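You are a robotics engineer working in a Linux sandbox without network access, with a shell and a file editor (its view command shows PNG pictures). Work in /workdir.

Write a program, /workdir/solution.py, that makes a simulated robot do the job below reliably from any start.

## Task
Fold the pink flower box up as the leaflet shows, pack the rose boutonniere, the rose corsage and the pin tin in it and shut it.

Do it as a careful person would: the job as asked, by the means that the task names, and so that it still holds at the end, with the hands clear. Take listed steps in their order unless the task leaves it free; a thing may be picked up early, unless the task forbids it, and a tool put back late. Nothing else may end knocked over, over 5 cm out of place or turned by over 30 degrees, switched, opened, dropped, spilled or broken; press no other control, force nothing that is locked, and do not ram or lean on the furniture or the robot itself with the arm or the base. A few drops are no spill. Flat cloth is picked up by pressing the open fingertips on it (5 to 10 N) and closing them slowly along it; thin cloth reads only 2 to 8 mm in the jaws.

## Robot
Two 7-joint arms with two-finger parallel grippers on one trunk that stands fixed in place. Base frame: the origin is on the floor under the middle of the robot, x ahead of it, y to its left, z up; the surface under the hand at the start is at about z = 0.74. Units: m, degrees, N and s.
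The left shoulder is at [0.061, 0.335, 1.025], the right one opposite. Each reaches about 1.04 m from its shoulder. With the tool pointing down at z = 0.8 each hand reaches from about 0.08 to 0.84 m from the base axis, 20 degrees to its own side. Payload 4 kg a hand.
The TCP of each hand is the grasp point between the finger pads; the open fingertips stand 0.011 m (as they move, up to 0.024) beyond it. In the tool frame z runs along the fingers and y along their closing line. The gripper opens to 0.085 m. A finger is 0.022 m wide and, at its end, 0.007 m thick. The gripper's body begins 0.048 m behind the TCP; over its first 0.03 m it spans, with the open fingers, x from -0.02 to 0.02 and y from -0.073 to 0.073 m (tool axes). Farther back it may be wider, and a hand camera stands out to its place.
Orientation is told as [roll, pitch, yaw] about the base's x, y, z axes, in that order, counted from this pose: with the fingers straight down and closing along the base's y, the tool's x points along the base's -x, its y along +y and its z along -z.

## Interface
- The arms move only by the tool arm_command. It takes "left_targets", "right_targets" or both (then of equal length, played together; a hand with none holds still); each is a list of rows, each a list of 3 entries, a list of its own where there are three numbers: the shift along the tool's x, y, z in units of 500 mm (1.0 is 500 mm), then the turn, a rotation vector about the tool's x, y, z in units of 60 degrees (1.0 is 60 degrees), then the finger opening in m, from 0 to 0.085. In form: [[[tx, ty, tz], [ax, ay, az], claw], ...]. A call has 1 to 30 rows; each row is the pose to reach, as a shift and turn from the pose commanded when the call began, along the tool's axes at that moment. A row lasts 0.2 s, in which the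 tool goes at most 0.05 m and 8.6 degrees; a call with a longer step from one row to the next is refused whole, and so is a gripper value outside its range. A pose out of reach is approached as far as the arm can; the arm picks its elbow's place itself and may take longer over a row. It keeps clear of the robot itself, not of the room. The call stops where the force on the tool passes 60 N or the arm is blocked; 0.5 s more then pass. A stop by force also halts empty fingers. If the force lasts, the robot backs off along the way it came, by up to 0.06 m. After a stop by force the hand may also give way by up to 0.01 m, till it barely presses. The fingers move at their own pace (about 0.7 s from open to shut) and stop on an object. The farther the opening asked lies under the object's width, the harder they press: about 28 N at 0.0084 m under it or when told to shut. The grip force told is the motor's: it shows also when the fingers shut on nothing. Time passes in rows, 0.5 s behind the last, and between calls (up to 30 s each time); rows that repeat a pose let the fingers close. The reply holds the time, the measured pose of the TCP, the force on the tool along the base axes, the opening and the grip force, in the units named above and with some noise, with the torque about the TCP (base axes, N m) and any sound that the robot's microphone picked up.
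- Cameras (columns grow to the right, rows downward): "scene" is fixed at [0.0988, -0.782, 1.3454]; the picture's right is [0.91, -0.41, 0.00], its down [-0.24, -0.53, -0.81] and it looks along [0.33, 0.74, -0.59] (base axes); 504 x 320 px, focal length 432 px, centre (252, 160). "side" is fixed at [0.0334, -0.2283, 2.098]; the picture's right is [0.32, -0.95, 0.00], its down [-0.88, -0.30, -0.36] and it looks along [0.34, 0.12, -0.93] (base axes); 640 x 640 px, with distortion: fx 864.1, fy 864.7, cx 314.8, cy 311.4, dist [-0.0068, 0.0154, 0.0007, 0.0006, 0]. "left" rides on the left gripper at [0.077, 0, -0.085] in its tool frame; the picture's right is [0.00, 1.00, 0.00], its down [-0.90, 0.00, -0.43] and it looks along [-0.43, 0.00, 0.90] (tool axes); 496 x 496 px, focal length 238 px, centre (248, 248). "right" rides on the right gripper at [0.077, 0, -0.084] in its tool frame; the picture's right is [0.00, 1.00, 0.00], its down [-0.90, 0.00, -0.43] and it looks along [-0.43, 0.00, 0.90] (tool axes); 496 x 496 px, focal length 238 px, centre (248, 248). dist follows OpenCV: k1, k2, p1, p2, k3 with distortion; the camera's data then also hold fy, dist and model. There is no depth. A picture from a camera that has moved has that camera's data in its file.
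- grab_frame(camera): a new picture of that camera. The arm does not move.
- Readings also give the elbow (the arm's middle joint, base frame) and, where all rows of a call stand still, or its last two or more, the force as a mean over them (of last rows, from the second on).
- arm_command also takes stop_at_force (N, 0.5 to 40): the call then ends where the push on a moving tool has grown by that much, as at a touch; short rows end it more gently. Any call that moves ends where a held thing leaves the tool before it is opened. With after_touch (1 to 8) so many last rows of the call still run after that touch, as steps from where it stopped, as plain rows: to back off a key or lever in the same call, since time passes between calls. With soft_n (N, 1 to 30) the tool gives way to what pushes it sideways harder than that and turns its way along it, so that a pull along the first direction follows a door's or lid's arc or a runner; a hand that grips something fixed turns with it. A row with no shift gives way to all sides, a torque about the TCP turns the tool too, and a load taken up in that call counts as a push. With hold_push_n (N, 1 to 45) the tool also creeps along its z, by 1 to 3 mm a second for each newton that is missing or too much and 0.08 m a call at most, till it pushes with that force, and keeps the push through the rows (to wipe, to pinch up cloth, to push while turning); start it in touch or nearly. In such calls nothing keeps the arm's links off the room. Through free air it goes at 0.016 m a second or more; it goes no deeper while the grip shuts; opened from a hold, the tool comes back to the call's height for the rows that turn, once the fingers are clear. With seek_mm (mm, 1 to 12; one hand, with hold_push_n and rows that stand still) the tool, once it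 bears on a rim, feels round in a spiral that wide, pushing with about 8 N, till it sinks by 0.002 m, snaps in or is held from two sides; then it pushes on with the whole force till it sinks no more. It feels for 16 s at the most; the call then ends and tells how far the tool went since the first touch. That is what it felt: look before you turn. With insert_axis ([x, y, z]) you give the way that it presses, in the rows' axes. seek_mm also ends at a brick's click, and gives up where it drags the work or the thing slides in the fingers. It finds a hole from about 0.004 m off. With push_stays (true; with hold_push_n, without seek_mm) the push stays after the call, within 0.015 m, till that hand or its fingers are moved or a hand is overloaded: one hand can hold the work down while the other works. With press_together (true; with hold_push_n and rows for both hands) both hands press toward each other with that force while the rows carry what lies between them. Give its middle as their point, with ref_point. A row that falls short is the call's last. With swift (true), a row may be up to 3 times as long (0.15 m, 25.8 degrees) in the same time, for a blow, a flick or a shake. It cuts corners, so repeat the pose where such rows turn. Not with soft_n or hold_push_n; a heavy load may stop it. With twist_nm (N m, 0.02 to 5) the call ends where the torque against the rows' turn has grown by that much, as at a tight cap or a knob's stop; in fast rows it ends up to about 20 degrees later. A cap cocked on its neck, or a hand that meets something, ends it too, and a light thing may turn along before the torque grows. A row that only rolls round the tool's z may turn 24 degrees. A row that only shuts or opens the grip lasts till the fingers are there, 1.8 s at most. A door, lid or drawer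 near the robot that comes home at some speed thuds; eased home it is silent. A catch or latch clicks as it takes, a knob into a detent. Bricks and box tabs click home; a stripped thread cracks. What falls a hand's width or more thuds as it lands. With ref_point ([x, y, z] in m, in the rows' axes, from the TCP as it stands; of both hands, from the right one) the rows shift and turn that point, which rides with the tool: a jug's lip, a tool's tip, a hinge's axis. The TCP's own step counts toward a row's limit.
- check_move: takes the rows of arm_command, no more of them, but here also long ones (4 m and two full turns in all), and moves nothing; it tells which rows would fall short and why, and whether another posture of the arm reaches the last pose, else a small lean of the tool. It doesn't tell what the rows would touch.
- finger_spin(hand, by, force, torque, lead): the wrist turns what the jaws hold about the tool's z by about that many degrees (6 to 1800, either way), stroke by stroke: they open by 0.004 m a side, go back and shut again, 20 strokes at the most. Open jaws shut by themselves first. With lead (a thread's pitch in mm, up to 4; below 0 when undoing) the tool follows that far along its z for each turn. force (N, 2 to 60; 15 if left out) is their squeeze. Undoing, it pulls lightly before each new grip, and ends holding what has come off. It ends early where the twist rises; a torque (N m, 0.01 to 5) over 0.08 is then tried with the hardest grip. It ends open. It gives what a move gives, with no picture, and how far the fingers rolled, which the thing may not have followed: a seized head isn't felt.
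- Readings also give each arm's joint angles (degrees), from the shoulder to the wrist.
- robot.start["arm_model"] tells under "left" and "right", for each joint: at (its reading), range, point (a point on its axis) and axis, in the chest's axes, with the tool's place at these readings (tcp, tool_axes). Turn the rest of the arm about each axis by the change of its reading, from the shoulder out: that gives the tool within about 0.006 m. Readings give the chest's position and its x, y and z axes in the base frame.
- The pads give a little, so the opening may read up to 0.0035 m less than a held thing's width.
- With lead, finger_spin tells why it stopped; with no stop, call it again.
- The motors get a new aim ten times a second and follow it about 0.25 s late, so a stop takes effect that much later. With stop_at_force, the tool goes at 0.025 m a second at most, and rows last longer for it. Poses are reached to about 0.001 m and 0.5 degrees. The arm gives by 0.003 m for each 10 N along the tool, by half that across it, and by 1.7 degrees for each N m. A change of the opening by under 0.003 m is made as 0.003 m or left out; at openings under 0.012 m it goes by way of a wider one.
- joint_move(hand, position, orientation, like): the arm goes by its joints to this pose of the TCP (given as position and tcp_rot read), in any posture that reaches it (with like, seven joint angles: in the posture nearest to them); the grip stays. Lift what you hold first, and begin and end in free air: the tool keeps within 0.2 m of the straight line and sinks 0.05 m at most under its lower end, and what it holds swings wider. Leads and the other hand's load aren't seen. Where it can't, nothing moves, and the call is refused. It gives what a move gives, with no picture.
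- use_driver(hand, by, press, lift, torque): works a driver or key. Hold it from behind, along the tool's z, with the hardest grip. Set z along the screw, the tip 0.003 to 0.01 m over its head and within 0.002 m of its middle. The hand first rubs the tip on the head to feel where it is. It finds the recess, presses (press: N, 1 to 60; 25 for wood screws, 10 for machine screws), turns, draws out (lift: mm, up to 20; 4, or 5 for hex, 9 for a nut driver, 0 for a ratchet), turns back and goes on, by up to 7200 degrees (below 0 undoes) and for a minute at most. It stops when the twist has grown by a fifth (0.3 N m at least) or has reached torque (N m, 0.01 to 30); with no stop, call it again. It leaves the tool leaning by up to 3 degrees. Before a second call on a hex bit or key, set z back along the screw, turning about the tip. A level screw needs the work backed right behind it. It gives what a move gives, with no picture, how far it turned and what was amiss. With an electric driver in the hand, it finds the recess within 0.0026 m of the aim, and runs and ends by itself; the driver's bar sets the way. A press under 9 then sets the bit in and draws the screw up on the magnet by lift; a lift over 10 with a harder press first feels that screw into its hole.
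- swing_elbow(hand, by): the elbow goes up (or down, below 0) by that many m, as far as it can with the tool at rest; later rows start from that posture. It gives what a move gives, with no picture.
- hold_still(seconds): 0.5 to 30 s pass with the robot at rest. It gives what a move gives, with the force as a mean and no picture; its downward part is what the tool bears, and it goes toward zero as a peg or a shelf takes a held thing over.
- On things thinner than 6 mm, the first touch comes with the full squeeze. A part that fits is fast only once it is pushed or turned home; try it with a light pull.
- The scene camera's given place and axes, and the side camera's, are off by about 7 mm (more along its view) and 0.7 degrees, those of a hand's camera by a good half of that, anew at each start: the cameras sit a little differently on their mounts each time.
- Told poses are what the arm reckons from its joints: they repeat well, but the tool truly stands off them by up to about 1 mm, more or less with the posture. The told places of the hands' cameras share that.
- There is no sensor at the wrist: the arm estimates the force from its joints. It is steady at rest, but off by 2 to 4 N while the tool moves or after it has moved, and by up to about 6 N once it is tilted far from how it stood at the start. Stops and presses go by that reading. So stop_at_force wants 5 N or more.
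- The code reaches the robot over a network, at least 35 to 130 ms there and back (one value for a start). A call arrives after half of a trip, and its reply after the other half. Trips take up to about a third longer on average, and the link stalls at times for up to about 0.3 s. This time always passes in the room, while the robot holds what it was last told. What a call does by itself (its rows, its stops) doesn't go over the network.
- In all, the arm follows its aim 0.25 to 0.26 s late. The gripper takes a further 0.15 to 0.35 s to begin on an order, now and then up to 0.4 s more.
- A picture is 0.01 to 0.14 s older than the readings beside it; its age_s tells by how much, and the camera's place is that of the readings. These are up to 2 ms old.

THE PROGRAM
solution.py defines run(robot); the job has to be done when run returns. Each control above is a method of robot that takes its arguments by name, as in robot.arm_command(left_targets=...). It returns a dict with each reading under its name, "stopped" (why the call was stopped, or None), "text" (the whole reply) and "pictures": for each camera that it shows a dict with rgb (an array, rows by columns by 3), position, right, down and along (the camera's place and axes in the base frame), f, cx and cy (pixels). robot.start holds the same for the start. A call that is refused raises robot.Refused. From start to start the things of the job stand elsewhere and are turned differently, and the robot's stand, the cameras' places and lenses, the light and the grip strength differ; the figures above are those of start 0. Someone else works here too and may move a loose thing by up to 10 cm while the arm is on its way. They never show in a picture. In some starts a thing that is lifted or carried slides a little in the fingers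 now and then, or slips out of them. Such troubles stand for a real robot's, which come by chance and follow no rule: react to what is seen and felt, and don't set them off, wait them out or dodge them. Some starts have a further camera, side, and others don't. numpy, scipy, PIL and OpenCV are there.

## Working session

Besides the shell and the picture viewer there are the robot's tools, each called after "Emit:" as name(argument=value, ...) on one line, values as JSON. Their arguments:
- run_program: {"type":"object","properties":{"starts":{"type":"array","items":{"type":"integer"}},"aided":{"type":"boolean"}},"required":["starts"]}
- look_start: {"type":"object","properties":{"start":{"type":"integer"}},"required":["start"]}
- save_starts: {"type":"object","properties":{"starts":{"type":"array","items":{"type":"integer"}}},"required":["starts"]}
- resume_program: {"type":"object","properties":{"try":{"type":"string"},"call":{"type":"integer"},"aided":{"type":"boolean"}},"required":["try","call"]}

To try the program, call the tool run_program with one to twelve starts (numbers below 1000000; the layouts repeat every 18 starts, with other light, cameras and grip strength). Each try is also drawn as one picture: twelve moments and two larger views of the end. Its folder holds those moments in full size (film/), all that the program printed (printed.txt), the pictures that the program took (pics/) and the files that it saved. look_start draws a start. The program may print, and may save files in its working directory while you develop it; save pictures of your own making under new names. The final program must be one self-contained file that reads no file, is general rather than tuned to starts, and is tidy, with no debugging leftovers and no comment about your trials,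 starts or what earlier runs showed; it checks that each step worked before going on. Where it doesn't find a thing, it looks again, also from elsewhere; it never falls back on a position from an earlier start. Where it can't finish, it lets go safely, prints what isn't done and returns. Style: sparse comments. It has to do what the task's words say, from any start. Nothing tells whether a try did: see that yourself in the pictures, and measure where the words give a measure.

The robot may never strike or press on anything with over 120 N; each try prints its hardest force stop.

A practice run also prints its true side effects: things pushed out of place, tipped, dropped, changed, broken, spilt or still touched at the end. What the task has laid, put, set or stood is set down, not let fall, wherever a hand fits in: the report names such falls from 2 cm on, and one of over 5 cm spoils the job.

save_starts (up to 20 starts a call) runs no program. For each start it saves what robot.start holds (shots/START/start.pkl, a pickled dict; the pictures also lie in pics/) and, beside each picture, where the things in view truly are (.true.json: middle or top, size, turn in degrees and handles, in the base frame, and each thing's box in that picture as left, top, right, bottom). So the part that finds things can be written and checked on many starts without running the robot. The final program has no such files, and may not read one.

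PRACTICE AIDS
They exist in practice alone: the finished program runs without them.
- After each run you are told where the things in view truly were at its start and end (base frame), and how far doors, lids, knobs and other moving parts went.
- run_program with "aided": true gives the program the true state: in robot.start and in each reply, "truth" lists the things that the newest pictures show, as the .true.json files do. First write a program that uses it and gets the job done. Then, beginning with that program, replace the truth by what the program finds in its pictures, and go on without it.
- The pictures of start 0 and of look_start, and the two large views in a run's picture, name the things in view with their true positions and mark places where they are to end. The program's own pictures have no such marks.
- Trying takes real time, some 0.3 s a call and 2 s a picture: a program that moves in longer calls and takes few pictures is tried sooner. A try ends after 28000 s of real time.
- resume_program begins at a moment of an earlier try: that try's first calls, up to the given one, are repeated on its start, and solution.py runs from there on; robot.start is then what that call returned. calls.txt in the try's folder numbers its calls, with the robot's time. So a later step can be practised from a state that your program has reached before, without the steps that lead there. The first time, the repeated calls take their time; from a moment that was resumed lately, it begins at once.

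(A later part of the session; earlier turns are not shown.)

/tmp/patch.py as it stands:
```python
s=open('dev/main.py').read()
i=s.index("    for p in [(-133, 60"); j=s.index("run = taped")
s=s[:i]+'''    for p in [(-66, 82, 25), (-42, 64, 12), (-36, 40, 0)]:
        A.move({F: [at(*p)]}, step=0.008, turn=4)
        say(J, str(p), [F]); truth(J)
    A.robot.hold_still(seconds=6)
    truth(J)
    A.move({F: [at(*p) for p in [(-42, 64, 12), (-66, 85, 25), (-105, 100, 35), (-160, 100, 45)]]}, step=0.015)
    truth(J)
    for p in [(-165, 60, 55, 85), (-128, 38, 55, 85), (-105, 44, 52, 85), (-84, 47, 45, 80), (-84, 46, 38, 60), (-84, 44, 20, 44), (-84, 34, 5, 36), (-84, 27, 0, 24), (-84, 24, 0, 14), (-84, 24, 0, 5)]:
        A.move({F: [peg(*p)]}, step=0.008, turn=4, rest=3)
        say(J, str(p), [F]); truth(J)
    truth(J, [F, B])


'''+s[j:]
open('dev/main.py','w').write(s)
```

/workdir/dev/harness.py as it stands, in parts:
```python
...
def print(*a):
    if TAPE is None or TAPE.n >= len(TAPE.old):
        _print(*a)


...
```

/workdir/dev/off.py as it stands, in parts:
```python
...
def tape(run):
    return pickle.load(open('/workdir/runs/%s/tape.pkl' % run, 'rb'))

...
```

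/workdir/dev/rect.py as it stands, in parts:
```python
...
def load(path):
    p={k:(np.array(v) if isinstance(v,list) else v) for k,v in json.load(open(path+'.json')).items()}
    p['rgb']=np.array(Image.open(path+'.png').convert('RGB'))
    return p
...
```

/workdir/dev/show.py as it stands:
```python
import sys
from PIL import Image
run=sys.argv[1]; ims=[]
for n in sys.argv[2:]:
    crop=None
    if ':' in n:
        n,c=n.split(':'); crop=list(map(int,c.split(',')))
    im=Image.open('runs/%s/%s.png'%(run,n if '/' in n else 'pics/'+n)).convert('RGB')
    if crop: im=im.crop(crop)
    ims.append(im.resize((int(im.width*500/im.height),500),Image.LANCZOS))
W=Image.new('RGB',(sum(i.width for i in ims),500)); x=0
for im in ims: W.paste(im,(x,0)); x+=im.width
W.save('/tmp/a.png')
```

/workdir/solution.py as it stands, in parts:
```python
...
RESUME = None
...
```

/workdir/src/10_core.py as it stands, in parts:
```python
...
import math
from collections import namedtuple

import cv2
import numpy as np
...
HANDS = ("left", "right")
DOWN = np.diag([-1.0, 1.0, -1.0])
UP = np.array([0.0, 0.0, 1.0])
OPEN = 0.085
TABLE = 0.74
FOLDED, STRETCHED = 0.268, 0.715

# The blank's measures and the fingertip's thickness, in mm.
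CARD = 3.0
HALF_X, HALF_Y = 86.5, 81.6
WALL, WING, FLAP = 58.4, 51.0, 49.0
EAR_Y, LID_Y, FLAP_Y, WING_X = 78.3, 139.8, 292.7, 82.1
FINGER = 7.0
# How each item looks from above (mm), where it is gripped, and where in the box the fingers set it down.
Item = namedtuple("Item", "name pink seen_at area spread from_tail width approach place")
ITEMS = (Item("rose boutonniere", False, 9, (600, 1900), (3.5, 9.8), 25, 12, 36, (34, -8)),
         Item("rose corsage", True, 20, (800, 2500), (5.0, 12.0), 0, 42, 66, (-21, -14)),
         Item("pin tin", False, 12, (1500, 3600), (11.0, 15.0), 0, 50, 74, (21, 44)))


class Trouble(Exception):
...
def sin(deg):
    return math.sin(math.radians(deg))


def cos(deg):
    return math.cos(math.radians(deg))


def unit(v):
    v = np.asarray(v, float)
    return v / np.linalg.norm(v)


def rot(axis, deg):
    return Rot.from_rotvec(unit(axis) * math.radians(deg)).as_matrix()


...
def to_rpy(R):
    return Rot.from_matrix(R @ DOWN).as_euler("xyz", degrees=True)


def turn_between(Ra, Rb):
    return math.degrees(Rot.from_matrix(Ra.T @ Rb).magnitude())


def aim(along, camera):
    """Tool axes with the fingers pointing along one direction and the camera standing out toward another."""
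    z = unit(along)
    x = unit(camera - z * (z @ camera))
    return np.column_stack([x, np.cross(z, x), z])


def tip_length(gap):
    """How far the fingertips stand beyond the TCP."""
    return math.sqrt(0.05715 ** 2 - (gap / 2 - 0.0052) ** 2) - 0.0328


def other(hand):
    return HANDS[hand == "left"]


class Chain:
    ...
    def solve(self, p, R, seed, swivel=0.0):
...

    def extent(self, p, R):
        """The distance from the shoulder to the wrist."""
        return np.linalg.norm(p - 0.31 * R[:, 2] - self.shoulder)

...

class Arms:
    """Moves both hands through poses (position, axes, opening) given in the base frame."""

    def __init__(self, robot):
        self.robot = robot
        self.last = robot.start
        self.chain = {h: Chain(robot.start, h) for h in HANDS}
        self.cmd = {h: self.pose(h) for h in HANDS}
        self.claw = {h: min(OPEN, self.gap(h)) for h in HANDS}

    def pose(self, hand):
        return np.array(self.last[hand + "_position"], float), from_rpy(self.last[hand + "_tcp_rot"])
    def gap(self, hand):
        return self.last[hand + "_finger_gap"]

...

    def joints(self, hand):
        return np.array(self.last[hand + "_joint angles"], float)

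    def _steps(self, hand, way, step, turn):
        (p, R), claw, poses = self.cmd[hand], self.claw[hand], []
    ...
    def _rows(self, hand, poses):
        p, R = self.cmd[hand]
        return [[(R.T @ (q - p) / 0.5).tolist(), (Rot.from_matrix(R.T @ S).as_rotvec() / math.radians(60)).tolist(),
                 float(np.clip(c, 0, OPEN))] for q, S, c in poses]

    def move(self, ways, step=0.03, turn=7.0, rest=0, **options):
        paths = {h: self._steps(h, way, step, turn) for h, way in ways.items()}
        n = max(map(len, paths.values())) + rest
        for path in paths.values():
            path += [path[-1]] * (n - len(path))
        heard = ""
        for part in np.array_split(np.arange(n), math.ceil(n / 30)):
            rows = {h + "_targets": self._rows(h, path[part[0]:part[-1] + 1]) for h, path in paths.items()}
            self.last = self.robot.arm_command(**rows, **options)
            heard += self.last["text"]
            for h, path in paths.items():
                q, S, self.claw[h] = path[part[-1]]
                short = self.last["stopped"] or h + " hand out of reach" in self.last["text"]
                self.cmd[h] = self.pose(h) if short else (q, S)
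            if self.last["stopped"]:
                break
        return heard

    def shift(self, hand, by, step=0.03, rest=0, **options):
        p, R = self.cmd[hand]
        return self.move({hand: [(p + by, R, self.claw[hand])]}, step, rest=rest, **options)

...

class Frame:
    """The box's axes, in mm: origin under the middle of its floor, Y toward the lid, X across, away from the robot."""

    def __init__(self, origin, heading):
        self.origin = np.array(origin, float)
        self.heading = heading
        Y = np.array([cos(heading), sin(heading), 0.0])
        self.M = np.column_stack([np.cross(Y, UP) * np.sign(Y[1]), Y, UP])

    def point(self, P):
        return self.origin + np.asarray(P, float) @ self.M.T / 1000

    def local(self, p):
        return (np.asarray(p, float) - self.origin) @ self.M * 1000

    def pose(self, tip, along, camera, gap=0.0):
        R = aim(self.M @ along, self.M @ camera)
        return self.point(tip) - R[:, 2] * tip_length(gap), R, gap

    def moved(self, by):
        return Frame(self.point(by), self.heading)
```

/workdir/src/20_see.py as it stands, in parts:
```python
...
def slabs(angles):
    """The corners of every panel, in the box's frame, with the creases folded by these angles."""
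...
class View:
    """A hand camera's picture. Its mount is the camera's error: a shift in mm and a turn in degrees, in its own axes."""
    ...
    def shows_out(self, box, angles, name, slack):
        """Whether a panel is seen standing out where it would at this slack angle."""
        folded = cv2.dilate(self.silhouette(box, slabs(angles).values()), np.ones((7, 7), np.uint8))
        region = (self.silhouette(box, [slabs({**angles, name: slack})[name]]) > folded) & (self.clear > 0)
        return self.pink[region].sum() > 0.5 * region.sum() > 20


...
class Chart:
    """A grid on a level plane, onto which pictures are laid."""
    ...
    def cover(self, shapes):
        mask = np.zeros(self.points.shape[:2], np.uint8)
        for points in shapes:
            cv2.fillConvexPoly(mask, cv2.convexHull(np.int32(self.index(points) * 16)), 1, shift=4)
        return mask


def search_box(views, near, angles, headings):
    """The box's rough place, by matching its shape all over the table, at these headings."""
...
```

View /tmp/a.png

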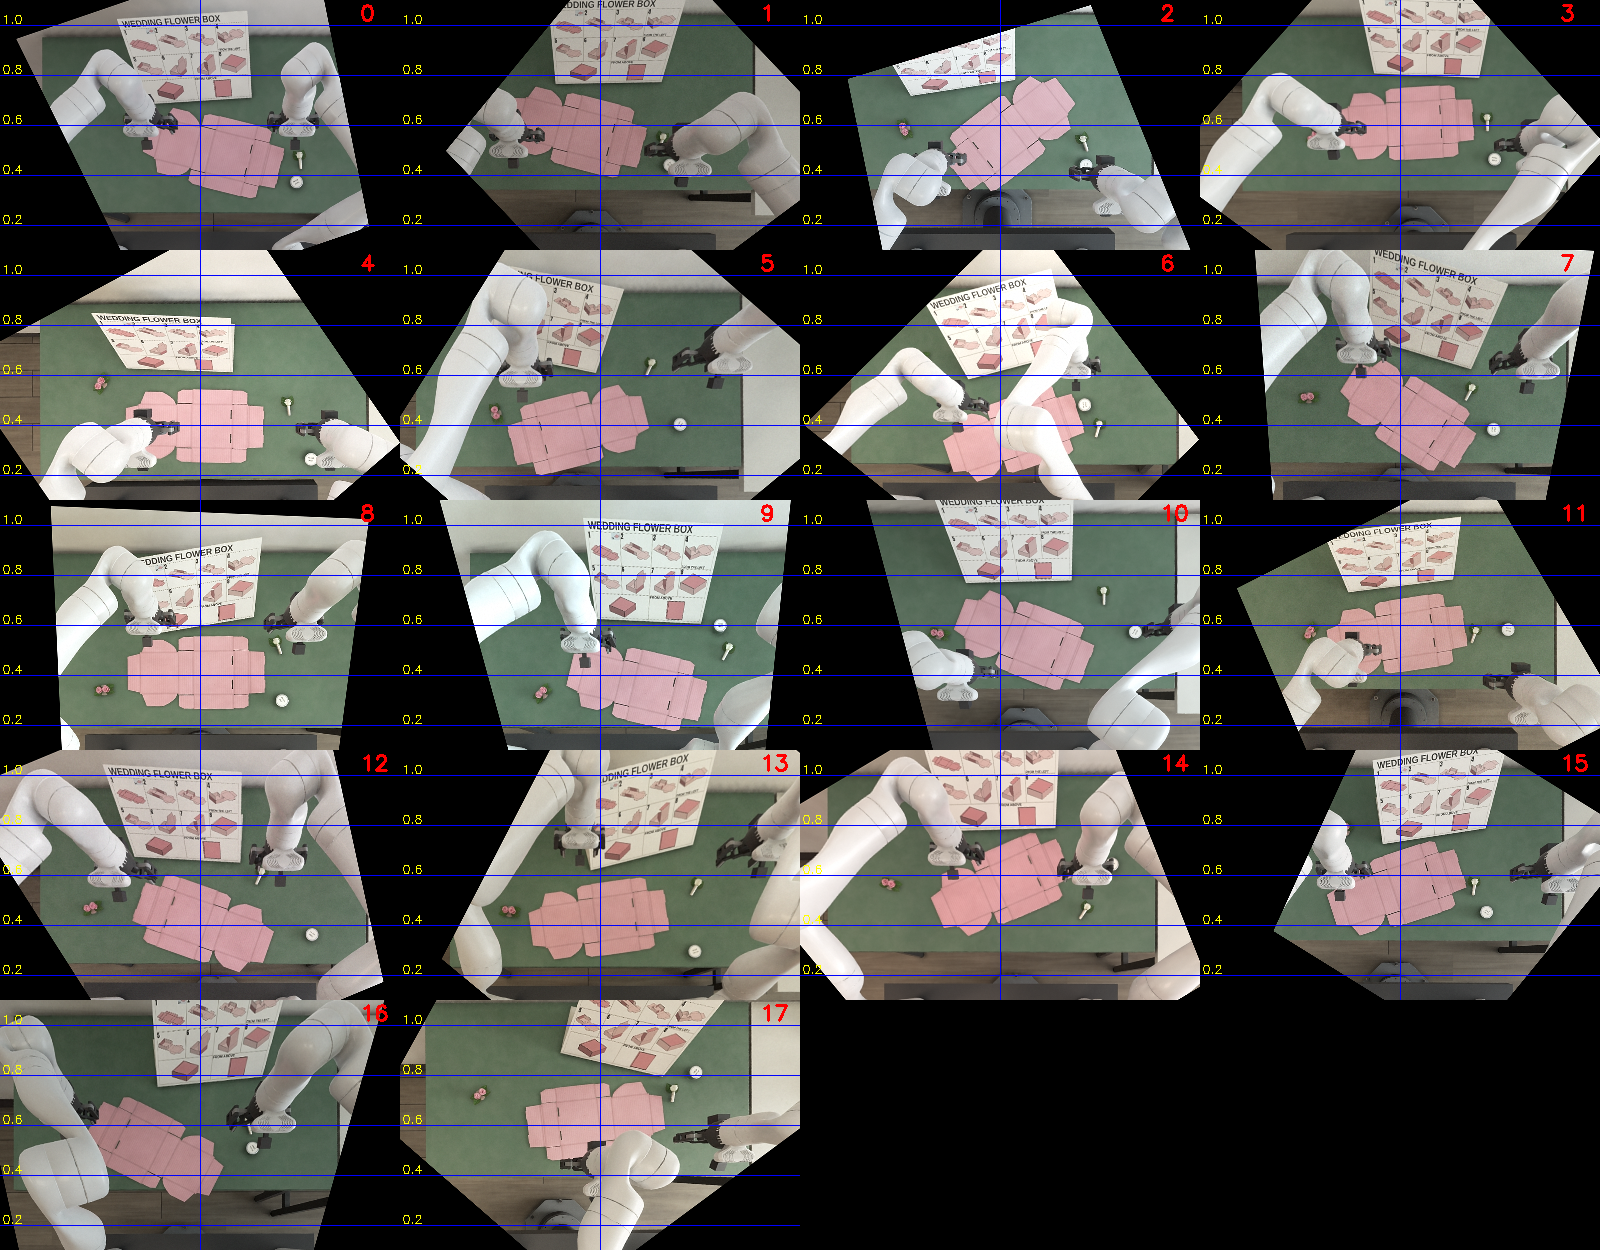

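```bash
cd /workdir; grep -h -i -E "reach|stopped|heard|REFUSED|meet" runs/*/printed.txt | cut -c1-330 | sort | uniq | awk 'NR%2==0' | head -30; python3 - <<'E'
import pickle,glob,collections,re
C=collections.Counter()
for f in glob.glob('runs/*/tape.pkl'):
    try: d=pickle.load(open(f,'rb'))
    except Exception as e: continue
    for n,kw,r in d['log']:
        if isinstance(r,dict) and r.get('stopped'): C[re.sub(r'[-\d.]+','#',str(r['stopped']))[:200]]+=1
print(C)
d=pickle.load(open('runs/028_start4/tape.pkl','rb'))
print(d['start']['arm_model']['left']['range'])
for n,kw,r in d['log']:
    if n=='arm_command': last=r
print(last.keys()); print(last['text']); print(len(d['log']))
E
```

```text
  #114 stopped in row 4 (right hand): the held thing left the tool; the commanded pose is now the measured one
  #16 right hand out of reach, approached as far as the arm can: row 1 (row 1: the arm would meet the other arm; short by 0.005 m and 8.0 degrees)
  #47 right hand out of reach, approached as far as the arm can: row 8 (row 8: joint 4 at its end (1 is at the shoulder); short by 0.006 m and 0.0 degrees)
  #48 stops so far: 1, the hardest at 77 N stopped in row 6 (right hand): the force on the tool passed its limit at 77 N (the readings are from after the stop); the commanded pose is now the measured one
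Refused: row 1 steps farther than a row can; nothing moved
hold t 22.0 l tip [10.1 25.7  8.2] F [-0.9 -0.7  2.2] gap 0.0 r tip [-162.4  -20.1   15.2] F [ 0.4 -0.5  1.5] gap 0.0 stopped in row 11 (left hand): the force on the tool changed
right hand out of reach, approached as far as the arm can: row 3 (row 3: joint 1 at its end (1 is at the shoulder); short by 0.039 m and 0.0 degrees)
table t 26.7 l tip [12.7 20.8  7.7] F [-3.5  5.2 19.4] gap 0.0 r tip [-162.5  -19.9   -0.1] F [-0.5  1.5  2.3] gap 0.0 stopped in row 10 (right hand): the force on the tool change
Counter({'stopped in row # (right hand): the held thing left the tool; the commanded pose is now the measured one': 1, 'stopped in row # (right hand): the force on the tool passed its limit at # N (the readings are from after the stop); the commanded pose is now the measured one': 1})
[[-175.0, 175.0], [-126.0, 126.0], [-175.0, 175.0], [2.0, 145.0], [-175.0, 175.0], [-117.0, 117.0], [-175.0, 175.0]]
dict_keys(['stopped', 'text', 't', 'left_position', 'left_tcp_rot', 'left_wrist_force', 'left_mean force', 'left_torque', 'left_finger_gap', 'left_grasp_force', 'left_joint angles', 'left_elbow', 'right_position', 'right_tcp_rot', 'right_wrist_force', 'right_mean force', 'right_torque', 'right_finger_gap', 'right_grasp_force', 'right_joint angles', 'right_elbow', "left joints allow a turn about the tool's z of", 'chest position', 'chest axes', 'truth', 'pictures'])
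t: 515.2
left_position: [0.4039, 0.0157, 0.8933]
left_tcp_rot: [0.1, -10.0, -91.1]
left_wrist_force: [1.1, 0.4, 0.1]
left_mean force: [0.95, 0.57, 0.48]
left_torque: [-0.06, 0.07, -0.08]
left_finger_gap: 0.0
left_grasp_force: 26.6
left_joint angles: [56.4, 28.4, 27.7, 103.7, -28.7, 49.0, -102.3]
left_elbow: [0.1769, 0.1649, 1.3941]
right_position: [0.4028, -0.1218, 0.8925]
right_tcp_rot: [0.0, -20.0, 88.7]
right_wrist_force: [0.5, -2.2, -0.6]
right_mean force: [0.53, -2.16, -0.38]
right_torque: [0.26, 0.17, 0.06]
right_finger_gap: 0.0
right_grasp_force: 24.6
right_joint angles: [13.4, 20.7, -3.9, 117.9, -28.9, 38.7, -85.9]
right_elbow: [0.2049, -0.3008, 1.4189]
left joints allow a turn about the tool's z of: [360.0, -100.0]
chest position: [-0.0001, 0.0001, 1.0247]
chest axes: [[1.0, 0.0, 0.0], [0.0, 1.0, 0.0], [0.0, 0.0, 1.0]]
308
```

```bash
cd /workdir; grep -l "held thing left" runs/*/printed.txt; f=$(grep -l "held thing left" runs/*/printed.txt | head -1); grep -B8 -A6 "held thing left" $f | cut -c1-220; echo; cat runs/028_start4/printed.txt | cut -c1-200 | tail -50; sed -n 1,400p runs/027_start4/calls.txt | tail -3 | cut -c1-200; ls -la --time-style=full-iso runs/02[3-8]*/printed.txt
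```

```text
runs/016_start4/printed.txt
#106 (-133, 60, 35, 38) l [ 0.3 35.2  6.2] F[-0.7  6.5 26.7] g0.0 r [   0.2 -117.4   71.6] F[ 0.1 -5.5  2.2] g38.4
   #107 T fw=64.7 iw=11.7 lbe=82.1 lfe=82.9 ls=78.1 rbe=81.6 rfe=82.2 rs=77.1 wt=32.9 (array([-0.,  1.,  1.]), -2.0, 0)
#108 (-107, 54, 35, 38) l [ 0.4 35.1  6.2] F[-0.7  6.4 26.6] g0.0 r [  0.  -91.1  65.8] F[ 3.1 -3.9  2. ] g38.4
   #109 T fw=86.0 iw=11.4 lbe=82.1 lfe=88.5 ls=77.5 rbe=81.6 rfe=88.4 rs=76.5 wt=32.5 (array([-0.,  1.,  1.]), -2.0, 0)
#110 (-85, 46, 25, 38) l [ 0.4 35.1  6.2] F[-0.6  6.2 26.5] g0.0 r [  0.4 -65.4  58.3] F[-0.6 -3.1 11.3] g41.6
   #111 T fw=94.2 iw=15.5 lbe=82.1 lfe=113.5 ls=77.6 rbe=81.6 rfe=112.7 rs=78.1 wt=52.3 (array([-0.,  1.,  1.]), -2.0, 0)
#112 (-84, 35, 10, 38) l [ 0.4 35.   6.2] F[-0.6  6.3 26.5] g0.0 r [  0.9 -65.1  42. ] F[ 1.8 -5.  10.2] g42.8
   #113 T fw=92.8 iw=19.4 lbe=82.1 lfe=107.6 ls=80.1 rbe=81.6 rfe=107.3 rs=80.2 wt=52.6 (array([-0.,  1.,  1.]), -2.0, 0)
  #114 stopped in row 4 (right hand): the held thing left the tool; the commanded pose is now the measured one
#114 (-84, 24, 0, 38) l [-0.2 35.5  6.8] F[-0.8  1.   2.8] g0.0 r [  1.3 -66.8  37. ] F[-2.5 -3.2  4.4] g42.8
   #115 T fw=92.3 iw=49.3 lbe=82.1 lfe=105.4 ls=80.5 rbe=81.6 rfe=103.9 rs=80.6 wt=38.5 (array([-0.,  1.,  1.]), -2.0, 0)
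#116 (-84, 22, 0, 26) l [ 0.4 35.1  6.8] F[-0.1  0.5  3.2] g0.0 r [  1.7 -68.2  31.1] F[-4.9 -3.7 25.3] g41.3
   #117 T fw=91.8 iw=74.9 lbe=82.1 lfe=102.0 ls=81.0 rbe=81.6 rfe=100.5 rs=80.8 wt=23.0 (array([-0.,  1.,  1.]), -2.0, 0)
#118 (-84, 22, 0, 16) l [ 0.5 35.1  6.8] F[0.1 0.4 3.4] g0.0 r [  1.4 -70.1  28.9] F[-3.9  2.3 17.8] g40.8
   #119 T fw=89.4 iw=80.9 lbe=82.1 lfe=97.4 ls=81.5 rbe=81.6 rfe=95.9 rs=81.2 wt=21.9 (array([-0.,  1.,  1.]), -2.0, 0)

   #268 T bw=39 lbe=85 llw=87 ls=89 lf=64 rbe=85 rlw=86 box [3 0 1] -1.0 0
#270 block l [  0.1 235.9  92.1] F[-1.   2.7 -0.9] g0.0 r [  0.  -91.7  40.6] F[ 2.9 -2.8 -1.1] g0.0
   #271 T bw=39 lbe=85 llw=87 ls=89 lf=64 rlw=86 rs=89 box [0 0 1] -1.0 0
#273 lid l [ 0.3 59.4 71.4] F[-0.6  4.1  5.2] g0.0 r [  0.1 -93.2  40.7] F[ 2.8 -5.8 -0.9] g0.0
   #274 T bw=90 lbe=90 llw=88 ls=89 lid=67 lf=64 rbe=90 rlw=88 box [ 1 -2  1] -1.0 0
#275 round l [ 0.3 58.6 70.8] F[0.4 1.1 3.7] g0.0 r [   0.9 -122.2  104.8] F[ 2.2 -2.9 -0.7] g0.0
   #276 T bw=90 lbe=90 llw=88 ls=89 lid=68 lf=64 rbe=90 rlw=88 box [ 1 -3  1] -1.0 0
#277 (-87, 101, 20) l [ 0.3 58.7 70.7] F[0.3 1.2 4.3] g0.0 r [  0.  -96.7  97. ] F[ 2.2 -4.8  0. ] g0.0
   #278 T bw=90 lbe=90 llw=88 ls=89 lid=68 lf=64 rbe=90 rlw=88 box [ 1 -3  1] -1.0 0
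#279 (-77, 92, 20) l [ 0.3 59.9 70.4] F[0.3 2.2 4.7] g0.0 r [  0.4 -87.5  87.9] F[ 2.9 -3.4  0.4] g0.0
   #280 T bw=89 lbe=90 llw=88 ls=89 lid=70 lf=82 rbe=90 rlw=88 box [ 1 -3  1] -1.0 0
#281 (-66, 87, 20) l [-0.  60.4 70. ] F[0.3 3.5 4.7] g0.0 r [  0.4 -77.   83.5] F[ 2.8 -5.9  0.8] g0.0
   #282 T bw=88 lbe=90 llw=88 ls=89 lid=71 lf=106 rbe=90 rlw=88 box [ 1 -3  1] -1.0 0
#283 (-66, 76, 20) l [-0.1 59.6 69.4] F[-0.2  1.7  2.5] g0.0 r [  0.1 -76.6  72.3] F[ 2.2 -4.8  0.5] g0.0
   #284 T bw=86 lbe=89 llw=88 ls=89 lid=77 lf=99 rbe=89 rlw=88 box [1 0 1] -1.0 0
#285 (-66, 65, 20) l [ 0.1 59.2 69.6] F[-0.6  0.7  3.1] g0.0 r [ -0.3 -76.1  61. ] F[ 2.  -1.7 -0.3] g0.0
   #286 T bw=87 lbe=89 llw=88 ls=89 lid=79 lf=94 rbe=89 rlw=88 box [0 5 1] -2.0 0
#287 over l [ 0.  59.4 69.6] F[-0.8  1.4  2.8] g0.0 r [ -0.1 -59.7 120.9] F[-0.3 -2.   1.1] g0.0
   #288 T bw=87 lbe=89 llw=88 ls=89 lid=79 lf=94 rbe=89 rlw=88 box [0 5 1] -2.0 0
#289 z 100 l [ 0.  59.4 69.6] F[-0.8  1.4  2.9] g0.0 r [  0.3 -63.6 102.7] F[ 0.9 -2.1 -1.6] g0.0
   #290 T bw=87 lbe=89 llw=88 ls=89 lid=79 lf=94 rbe=89 rlw=88 box [0 5 1] -2.0 0
#291 z 85 l [ 0.  59.5 69.1] F[-0.7  1.1  2. ] g0.0 r [  0.4 -63.7  88.4] F[ 2.1 -3.7  1. ] g0.0
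   #292 T bw=87 lbe=89 llw=88 ls=89 lid=82 lf=94 rbe=89 rlw=88 box [1 7 1] -2.0 0
#293 z 72 l [ 0.1 59.4 69.3] F[-0.6  1.1  1.9] g0.0 r [  0.2 -64.3  75. ] F[ 4.1 -3.9  2.4] g0.0
   #294 T bw=87 lbe=89 llw=88 ls=89 lid=86 lf=92 rbe=89 rlw=88 box [1 9 1] -2.0 0
#295 z 62 l [ 0.1 59.4 69.3] F[-0.7  1.1  2. ] g0.0 r [  0.1 -64.4  65.5] F[ 4.3 -3.   0.9] g0.0
   #296 T bw=88 lbe=90 llw=88 ls=89 lid=90 lf=90 rbe=90 rlw=88 box [1 9 1] -2.0 0
#299 shut l [-0.2 59.4 69.4] F[-0.6  1.   2.1] g0.0 r [  1.4 -64.3  63. ] F[-1.6 -2.6 16.9] g0.0
   #300 T bw=88 lbe=89 llw=88 ls=89 lid=91 lf=89 rbe=89 rlw=88 box [ 2 10  2] -2.0 1
   #302 T bw=88 lbe=90 llw=88 ls=89 lid=91 lf=89 rbe=90 rlw=88 rs=89 box [ 2 10  1] -2.0 0
   #304 T bw=88 lbe=90 llw=88 ls=89 lid=91 lf=89 rbe=90 rlw=88 box [ 2 10  1] -2.0 0
   #308 T bw=88 lbe=90 llw=88 ls=89 lid=91 lf=89 rbe=90 rlw=88 rs=89 box [ 2 10  1] -2.0 0
324 549.7 s grab_frame
325 549.9 s grab_frame
326 550.0 s grab_frame
-rw-r--r-- 1 agent agent 1110 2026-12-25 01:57:48.569297220 +0000 runs/023_start4/printed.txt
-rw-r--r-- 1 agent agent 2850 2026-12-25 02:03:43.917310208 +0000 runs/024_start4/printed.txt
-rw-r--r-- 1 agent agent 2620 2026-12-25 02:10:41.521325471 +0000 runs/025_start4/printed.txt
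-rw-r--r-- 1 agent agent 3021 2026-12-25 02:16:02.085337187 +0000 runs/026_start4/printed.txt
-rw-r--r-- 1 agent agent 4277 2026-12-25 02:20:22.669346712 +0000 runs/027_start4/printed.txt
-rw-r--r-- 1 agent agent 2901 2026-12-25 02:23:13.461352954 +0000 runs/028_start4/printed.txt
```

```bash
cd /workdir; for r in 021 022 023 024 025 026; do echo == $r; wc -l runs/${r}_start4/printed.txt; done; cat runs/021_start4/printed.txt | cut -c1-170 | head -120
```

```text
== 021
17 runs/021_start4/printed.txt
== 022
19 runs/022_start4/printed.txt
== 023
14 runs/023_start4/printed.txt
== 024
36 runs/024_start4/printed.txt
== 025
28 runs/025_start4/printed.txt
== 026
32 runs/026_start4/printed.txt
   #131 T fw=90 iw=42 lbe=83 lfe=90 ls=90 rbe=82 rfe=90 rs=90 wt=98 box [ 0 -1  1] -2.0 0
#132 (-84, 20, 0, 28) r [  1.8 -69.3  23.3] F[-0.4 -2.9  5.3] g28.1
   #133 T fw=90 iw=53 lbe=83 lfe=90 ls=90 rbe=82 rfe=90 rs=90 wt=98 box [ 0 -1  1] -2.0 0
#134 (-84, 22, 0, 28) r [  1.7 -69.3  23.3] F[ 1.6 -1.4  2.4] g28.1
   #135 T fw=90 iw=53 lbe=83 lfe=90 ls=90 rbe=82 rfe=90 rs=90 wt=98 box [ 0 -1  1] -2.0 0
#136 (-84, 21, 0, 20) r [  0.8 -73.   22.4] F[1.2 0.8 1.6] g22.0
   #137 T fw=89 iw=64 lbe=83 lfe=90 ls=90 rbe=82 rfe=90 rs=90 wt=97 box [ 0 -1  1] -2.0 0
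#138 (-84, 24, 0, 14) r [  0.2 -74.9  22.6] F[ 1.8  3.1 -1.5] g20.0
   #139 T fw=89 iw=75 lbe=83 lfe=90 ls=90 rbe=82 rfe=90 rs=90 wt=89 box [ 0 -2  1] -2.0 0
#140 (-84, 26, 0, 10) r [ -0.2 -76.7  24. ] F[ 0.6  3.1 -6. ] g17.6
   #141 T fw=89 iw=87 lbe=83 lfe=90 ls=90 rbe=82 rfe=90 rs=90 wt=81 box [ 0 -2  2] -2.0 0
#142 (-84, 26, 0, 2) r [ -0.7 -81.8  24.8] F[ 2.7  1.3 -3.7] g9.2
   #143 T fw=90 iw=110 lbe=83 lfe=90 ls=90 rbe=82 rfe=90 rs=90 wt=71 box [-1 -3  1] -2.0 0
  #144 heard: click, click
#144 (-84, 26, 0, 30) r [ -0.4 -70.7  25.4] F[ 0.6 -5.9 -0.9] g30.8
   #145 T fw=90 iw=100 lbe=83 lfe=90 ls=90 rbe=82 rfe=90 rs=89 wt=80 box [-1 -3  1] -2.0 0
   #147 T fw=90 iw=100 lbe=83 lfe=90 ls=90 rbe=82 rfe=90 rs=89 wt=80 box [-1 -3  1] -2.0 0
```

```bash
cd /workdir; python3 dev/show.py 030_start14 025_right 029_left 033_right; cat runs/030_start14/pics/025_right.json; ls pics dev/../runs/028_start4/film
```

```text
{"position": [0.4522, -0.3323, 0.9314], "right": [-0.0004, -1.0, -0.0032], "down": [-0.9833, -0.0002, 0.1817], "along": [-0.1817, 0.0032, -0.9833], "f": 238.4, "cx": 248.0, "cy": 248.0, "age_s": 0.041}dev/../runs/028_start4/film:
00_459s.png
01_459s.png
02_459s.png
03_459s.png
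04_484s.png
05_484s.png
06_512s.png
07_512s.png
08_536s.png
09_536s.png
10_537s.png
11_537s.png

pics:
```

View /tmp/a.png

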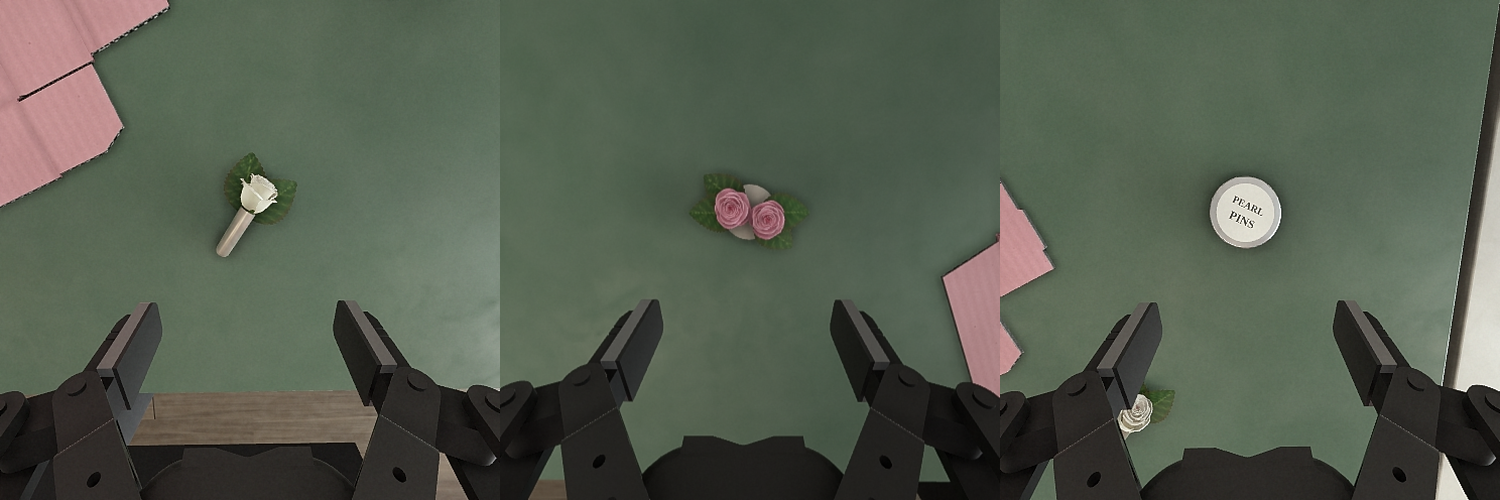

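```bash
cd /workdir; df -h . | tail -1; mkdir -p old; cp -r src old/src_a; cp dev/harness.py old/harness_a.py
python3 - <<'E'
import re
s=open('src/10_core.py').read()
s=s.replace("from collections import namedtuple\n","from collections import namedtuple\nfrom functools import partial\n")
s=s.replace('''UP = np.array([0.0, 0.0, 1.0])
''','''AHEAD, ALONG, UP = np.eye(3)
''')
s=s.replace('''FOLDED, STRETCHED = 0.268, 0.715
''','''FOLDED, STRETCHED = 0.268, 0.715  # the usable distances from shoulder to wrist
WRIST = 0.31  # from wrist to TCP
''')
s=s.replace('''Item = namedtuple("Item", "name pink seen_at area spread from_tail width approach place")
ITEMS = (Item("rose boutonniere", False, 9, (600, 1900), (3.5, 9.8), 25, 12, 36, (34, -8)),
         Item("rose corsage", True, 20, (800, 2500), (5.0, 12.0), 0, 42, 66, (-21, -14)),
         Item("pin tin", False, 12, (1500, 3600), (11.0, 15.0), 0, 50, 74, (21, 44)))
''','''Item = namedtuple("Item", "name pink round seen_at area spread from_tail width approach grip_at place")
ITEMS = (Item("rose boutonniere", False, False, 9, (600, 1900), (3.5, 9.8), 25, 12, 36, 2, (34, -8)),
         Item("rose corsage", True, False, 20, (800, 2500), (5.0, 12.0), 0, 42, 66, 2, (-20, -18)),
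         Item("pin tin", False, True, 12, (1500, 3600), (11.0, 15.0), 0, 50, 74, 5, (12, 46)))
''')
s=s.replace('''def unit(v):''','''def wrap(deg):
    return (deg + 180) % 360 - 180


def bearing(v):
    return math.degrees(math.atan2(v[1], v[0]))


def unit(v):''')
s=s.replace('''def turn_between(Ra, Rb):
    return math.degrees(Rot.from_matrix(Ra.T @ Rb).magnitude())


''','')
a=s.index('    def extent(self'); b=s.index('class Arms')
s=s[:a]+'''    def wrist(self, p, R):
        return p - WRIST * R[:, 2] - self.shoulder

    def strain(self, p, R):
        """How far a pose lies beyond the arm's reach, or (below 0) too near its shoulder."""
        extent = np.linalg.norm(self.wrist(p, R))
        return extent - np.clip(extent, FOLDED, STRETCHED)

    def roll(self, p, R):
        """How far the camera is turned from pointing away from the shoulder; the last joint ends near 180."""
        return wrap(bearing(R[:, 0]) - bearing(self.wrist(p, R)))

    def within(self, p, R):
        """The nearest place at the same height that is in reach."""
        for _ in range(3):
            p = p - self.strain(p, R) * unit(self.wrist(p, R) * (1, 1, 0))
        return p

    def posture(self, p, R):
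        """Elbow-up joint angles for a pose, or None."""
        for swivel in (0, -25, 25):
            for roll in (90, -90):
                q, e = self.solve(p, R, [-self.side * bearing(self.wrist(p, R)), 25, swivel, 85, 0, 70, roll], swivel)
                q = wrap(q)
                if e < 2e-3 and np.all(q > self.limit[:, 0] + 3) and np.all(q < self.limit[:, 1] - 3):
                    return q
        return None


'''+s[b:]
s=s.replace('''    def joints(self, hand):
        return np.array(self.last[hand + "_joint angles"], float)

''','')
a=s.index('    def move(self'); b=s.index('    def shift(self')
s=s[:a]+'''    def move(self, ways, step=0.03, turn=7.0, rest=0, touch=False, **options):
        """Any stop raises Trouble, but for the touch that is asked for."""
        paths = {h: self._steps(h, way, step, turn) for h, way in ways.items()}
        n = max(map(len, paths.values())) + rest
        for path in paths.values():
            path += [path[-1]] * (n - len(path))
        for part in np.array_split(np.arange(n), math.ceil(n / 30)):
            rows = {h + "_targets": self._rows(h, path[part[0]:part[-1] + 1]) for h, path in paths.items()}
            self.last = self.robot.arm_command(**rows, **options)
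            self.clicks += self.last["text"].count("click")
            for h, path in paths.items():
                q, S, self.claw[h] = path[part[-1]]
                self.cmd[h] = q, S
            stop = self.last["stopped"] or "out of reach" in self.last["text"] and "a place is out of reach"
            if stop:
                self.cmd.update({h: self.pose(h) for h in (HANDS if self.last["stopped"] else paths)})
                if touch and "force on the tool changed" in stop:
                    return
                raise Trouble(stop)

    def travel(self, hand, p, R):
        """Goes round the shoulder to a pose, rolling the wrist the way that its range allows."""
        chain, ends, tilts = self.chain[hand], [], []
        for q, S in (self.cmd[hand], (p, R)):
            wrist = chain.wrist(q, S)
            ends.append([np.linalg.norm(wrist[:2]), bearing(wrist), q[2], chain.roll(q, S)])
            tilts.append(rot(UP, -bearing(S[:, 0])) @ S)
        change, tilt = np.subtract(ends[1], ends[0]), Rot.from_matrix(tilts[0].T @ tilts[1]).as_rotvec()
        rows = max(np.linalg.norm(p - self.cmd[hand][0]) / 0.035, abs(change[1] + change[3]) / 7, 1)
        way = []
        for k in np.linspace(0, 1, math.ceil(rows) + 1)[1:]:
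            radius, side, z, roll = ends[0] + change * k
            S = rot(UP, side + roll) @ tilts[0] @ Rot.from_rotvec(tilt * k).as_matrix()
            x, y, _ = chain.shoulder + radius * np.array([cos(side), sin(side), 0]) + WRIST * S[:, 2]
            way.append((np.array([x, y, z]), S, self.claw[hand]))
        self.move({hand: way}, step=0.045, turn=8.4, rest=1)

    def lift(self, hand, z):
        p, R = self.cmd[hand]
        self.move({hand: [(self.chain[hand].within(np.array([p[0], p[1], z]), R), R, self.claw[hand])]})

'''+s[b:]
s=s.replace('''        self.claw = {h: min(OPEN, self.gap(h)) for h in HANDS}
''','''        self.claw = {h: min(OPEN, self.gap(h)) for h in HANDS}
        self.clicks = 0
''')
a=s.index('    def shift(self'); b=s.index('class Frame')
s=s[:a]+'''    def shift(self, hand, by, step=0.03, rest=0):
        p, R = self.cmd[hand]
        self.move({hand: [(p + by, R, self.claw[hand])]}, step, rest=rest)

    def grip(self, hand, gap):
        self.claw[hand] = gap
        self.move({hand: [(*self.cmd[hand], gap)]}, rest=5)

    def swing(self, hand, p, R):
        """Goes to a pose in free air by the joints, into an elbow-up posture."""
        like = self.chain[hand].posture(p, R)
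        if like is None:
            raise Trouble("a place is out of reach")
        self.last = self.robot.joint_move(hand=hand, position=p.tolist(), orientation=to_rpy(R).tolist(), like=like.tolist())
        self.cmd[hand] = self.pose(hand) if self.last["stopped"] else (p, R)


'''+s[b:]
s=s.replace('''        self.heading = heading
''','''        self.heading = wrap(heading)
''')
s=s.replace('''    def moved(self, by):
        return Frame(self.point(by), self.heading)''','''    def toward(self, goal, slide, turn):
        return Frame(self.origin + (goal.origin - self.origin) * slide, self.heading + wrap(goal.heading - self.heading) * turn)''')
open('src/10_core.py','w').write(s)
E
cat > src/25_plan.py <<'E'


class Ground:
    """Where the table is bare, the blank's own place included."""

    def __init__(self, views, box):
        self.chart = Chart((-0.1, -1.0), (1.3, 1.0), 0.004)
        x = self.chart.points[..., 0]
        bare = np.uint8(np.any([self.chart.lay(v, v.green * v.clear) > 0.5 for v in views], 0))
        blank = cv2.dilate(self.chart.cover(box.point(points) for points in slabs({}).values()), np.ones((5, 5)))
        self.edge = np.percentile(x[cv2.morphologyEx(bare, cv2.MORPH_OPEN, np.ones((7, 7))) > 0], 0.3)
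        free = cv2.morphologyEx(bare | blank | (x < self.edge + 0.02), cv2.MORPH_CLOSE, np.ones((3, 3)))
        self.distance = cv2.distanceTransform(free, cv2.DIST_L2, 5) * 4

    def room(self, points):
        """The distance to the nearest thing, in mm."""
        index = np.clip(np.int32(self.chart.index(points) + 0.5), 0, np.array(self.distance.shape[::-1]) - 1)
        return self.distance[index[..., 1], index[..., 0]]


OUTLINE = np.array([(*np.add(np.multiply(a, 1 - k), np.multiply(b, k)), 0) for *_, corners in PANELS.values()
                    for a, b in zip(corners, corners[1:] + corners[:1]) for k in (0, 0.25, 0.5, 0.75)])
# Where fingers go down beside the blank: X, Y and the room that they need.
LANDINGS = np.array([(0, -222, 30), (0, 362, 30), (-160, 0, 30), (-160, -50, 30), (160, 0, 50), (160, -50, 50),
                     (-150, 230, 40), (150, 235, 50)])
# The nearest and farthest places that the hand from the front and the hand from the lid have to reach.
REACHED = np.array([[(-160, -45, 0), (-125, -135, 0), (160, 0, 0), (0, 170, 0)],
                    [(-125, 135, 0), (0, 400, 0), (150, 215, 0), (60, 20, 0)]])


def plan_slide(ground, box, shoulders):
    """The places through which to slide the blank so that the hands have room and reach all round it; none if it lies well."""
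    side = np.sign(box.heading)

    def cost(origins, heading):
        def at(points):
            return origins[:, None] + Frame((0, 0, 0), heading).point(points)

        cramped = np.hstack([12 - ground.room(at(OUTLINE)), LANDINGS[:, 2] - ground.room(at(LANDINGS * (1, 1, 0)))])
        spans = np.hstack([np.linalg.norm((at(points) - s)[..., :2], axis=2) for points, s in zip(REACHED, shoulders)])
        strained = np.maximum(FOLDED - spans, spans - STRETCHED) + 0.015
        x, y, _ = origins.T
        faults = [cramped.max(1), 500 * strained.max(1), 1000 * (ground.edge + 0.105 - x)]
        return np.maximum(faults, 0).sum(0) + ((x - 0.45) / 0.05) ** 2 + ((side * y + 0.06) / 0.05) ** 2 + ((side * heading - 90) / 8) ** 2

    origins = Chart((0.34, -0.2), (0.63, 0.2), 0.01).points.reshape(-1, 3)
    goals = [(c, origin, heading) for heading in side * np.arange(78, 103, 6) for c, origin in zip(cost(origins, heading), origins)]
    limit = cost(box.origin[None], box.heading)[0] - 2.5
    needed = min(8, ground.room(box.point(OUTLINE)).min() - 1)
    for c, origin, heading in sorted(goals, key=lambda goal: goal[0])[:400]:
        if c > limit:
            break
        goal = Frame(origin, heading)
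        n = math.ceil(np.linalg.norm(origin - box.origin) / 0.008 + abs(wrap(heading - box.heading)) / 2) + 2
        for early, late in ((1, 1), (2, 1), (1, 2)):
            way = [box.toward(goal, min(1, k * early), min(1, k * late)) for k in np.linspace(0, 1, n)[1:]]
            if all(ground.room(place.point(OUTLINE)).min() >= needed for place in way):
                return way
    return []
E
cat > src/30_bench.py <<'E'


# Places high over the table to look from: x, y to either side, and the tilt outward.
LOOKOUTS = ((0.42, 0.36, 20), (0.42, 0.30, -5), (0.46, 0.52, 10), (0.46, 0.17, 10))
HIGH = TABLE + 0.38


class Bench:
    """Both hands and their cameras at the box. One hand comes from the box's front, the other from its lid."""

    def __init__(self, robot):
        self.arms = Arms(robot)
        self.mounts = {h: np.zeros(6) for h in HANDS}
        self.bias = {h: np.zeros(3) for h in HANDS}
        self.box = self.ground = self.holding = self.carrier = self.coming = None
        self.angles = {}

    @property
    def front(self):
        return "right" if self.box.heading > 0 else "left"

    @property
    def back(self):
        return other(self.front)

    def end(self, hand):
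        return -1 if hand == self.front else 1

    def finger(self, hand, tip, lean=0.0, box=None):
        """Shut jaws, across the box, leaning toward the hand's own end as nearly by this much as the arm allows."""
        e, chain, poses = self.end(hand), self.arms.chain[hand], []
        for a in [lean] + sorted(range(-8, 40), key=lambda a: abs(a - lean)):
            corner = UP * 11 * (abs(sin(a)) - sin(lean))
            poses.append((box or self.box).pose(tip + corner, [0, -e * sin(a), -cos(a)], [0, e * cos(a), -sin(a)]))
            if not chain.strain(*poses[-1][:2]):
                break
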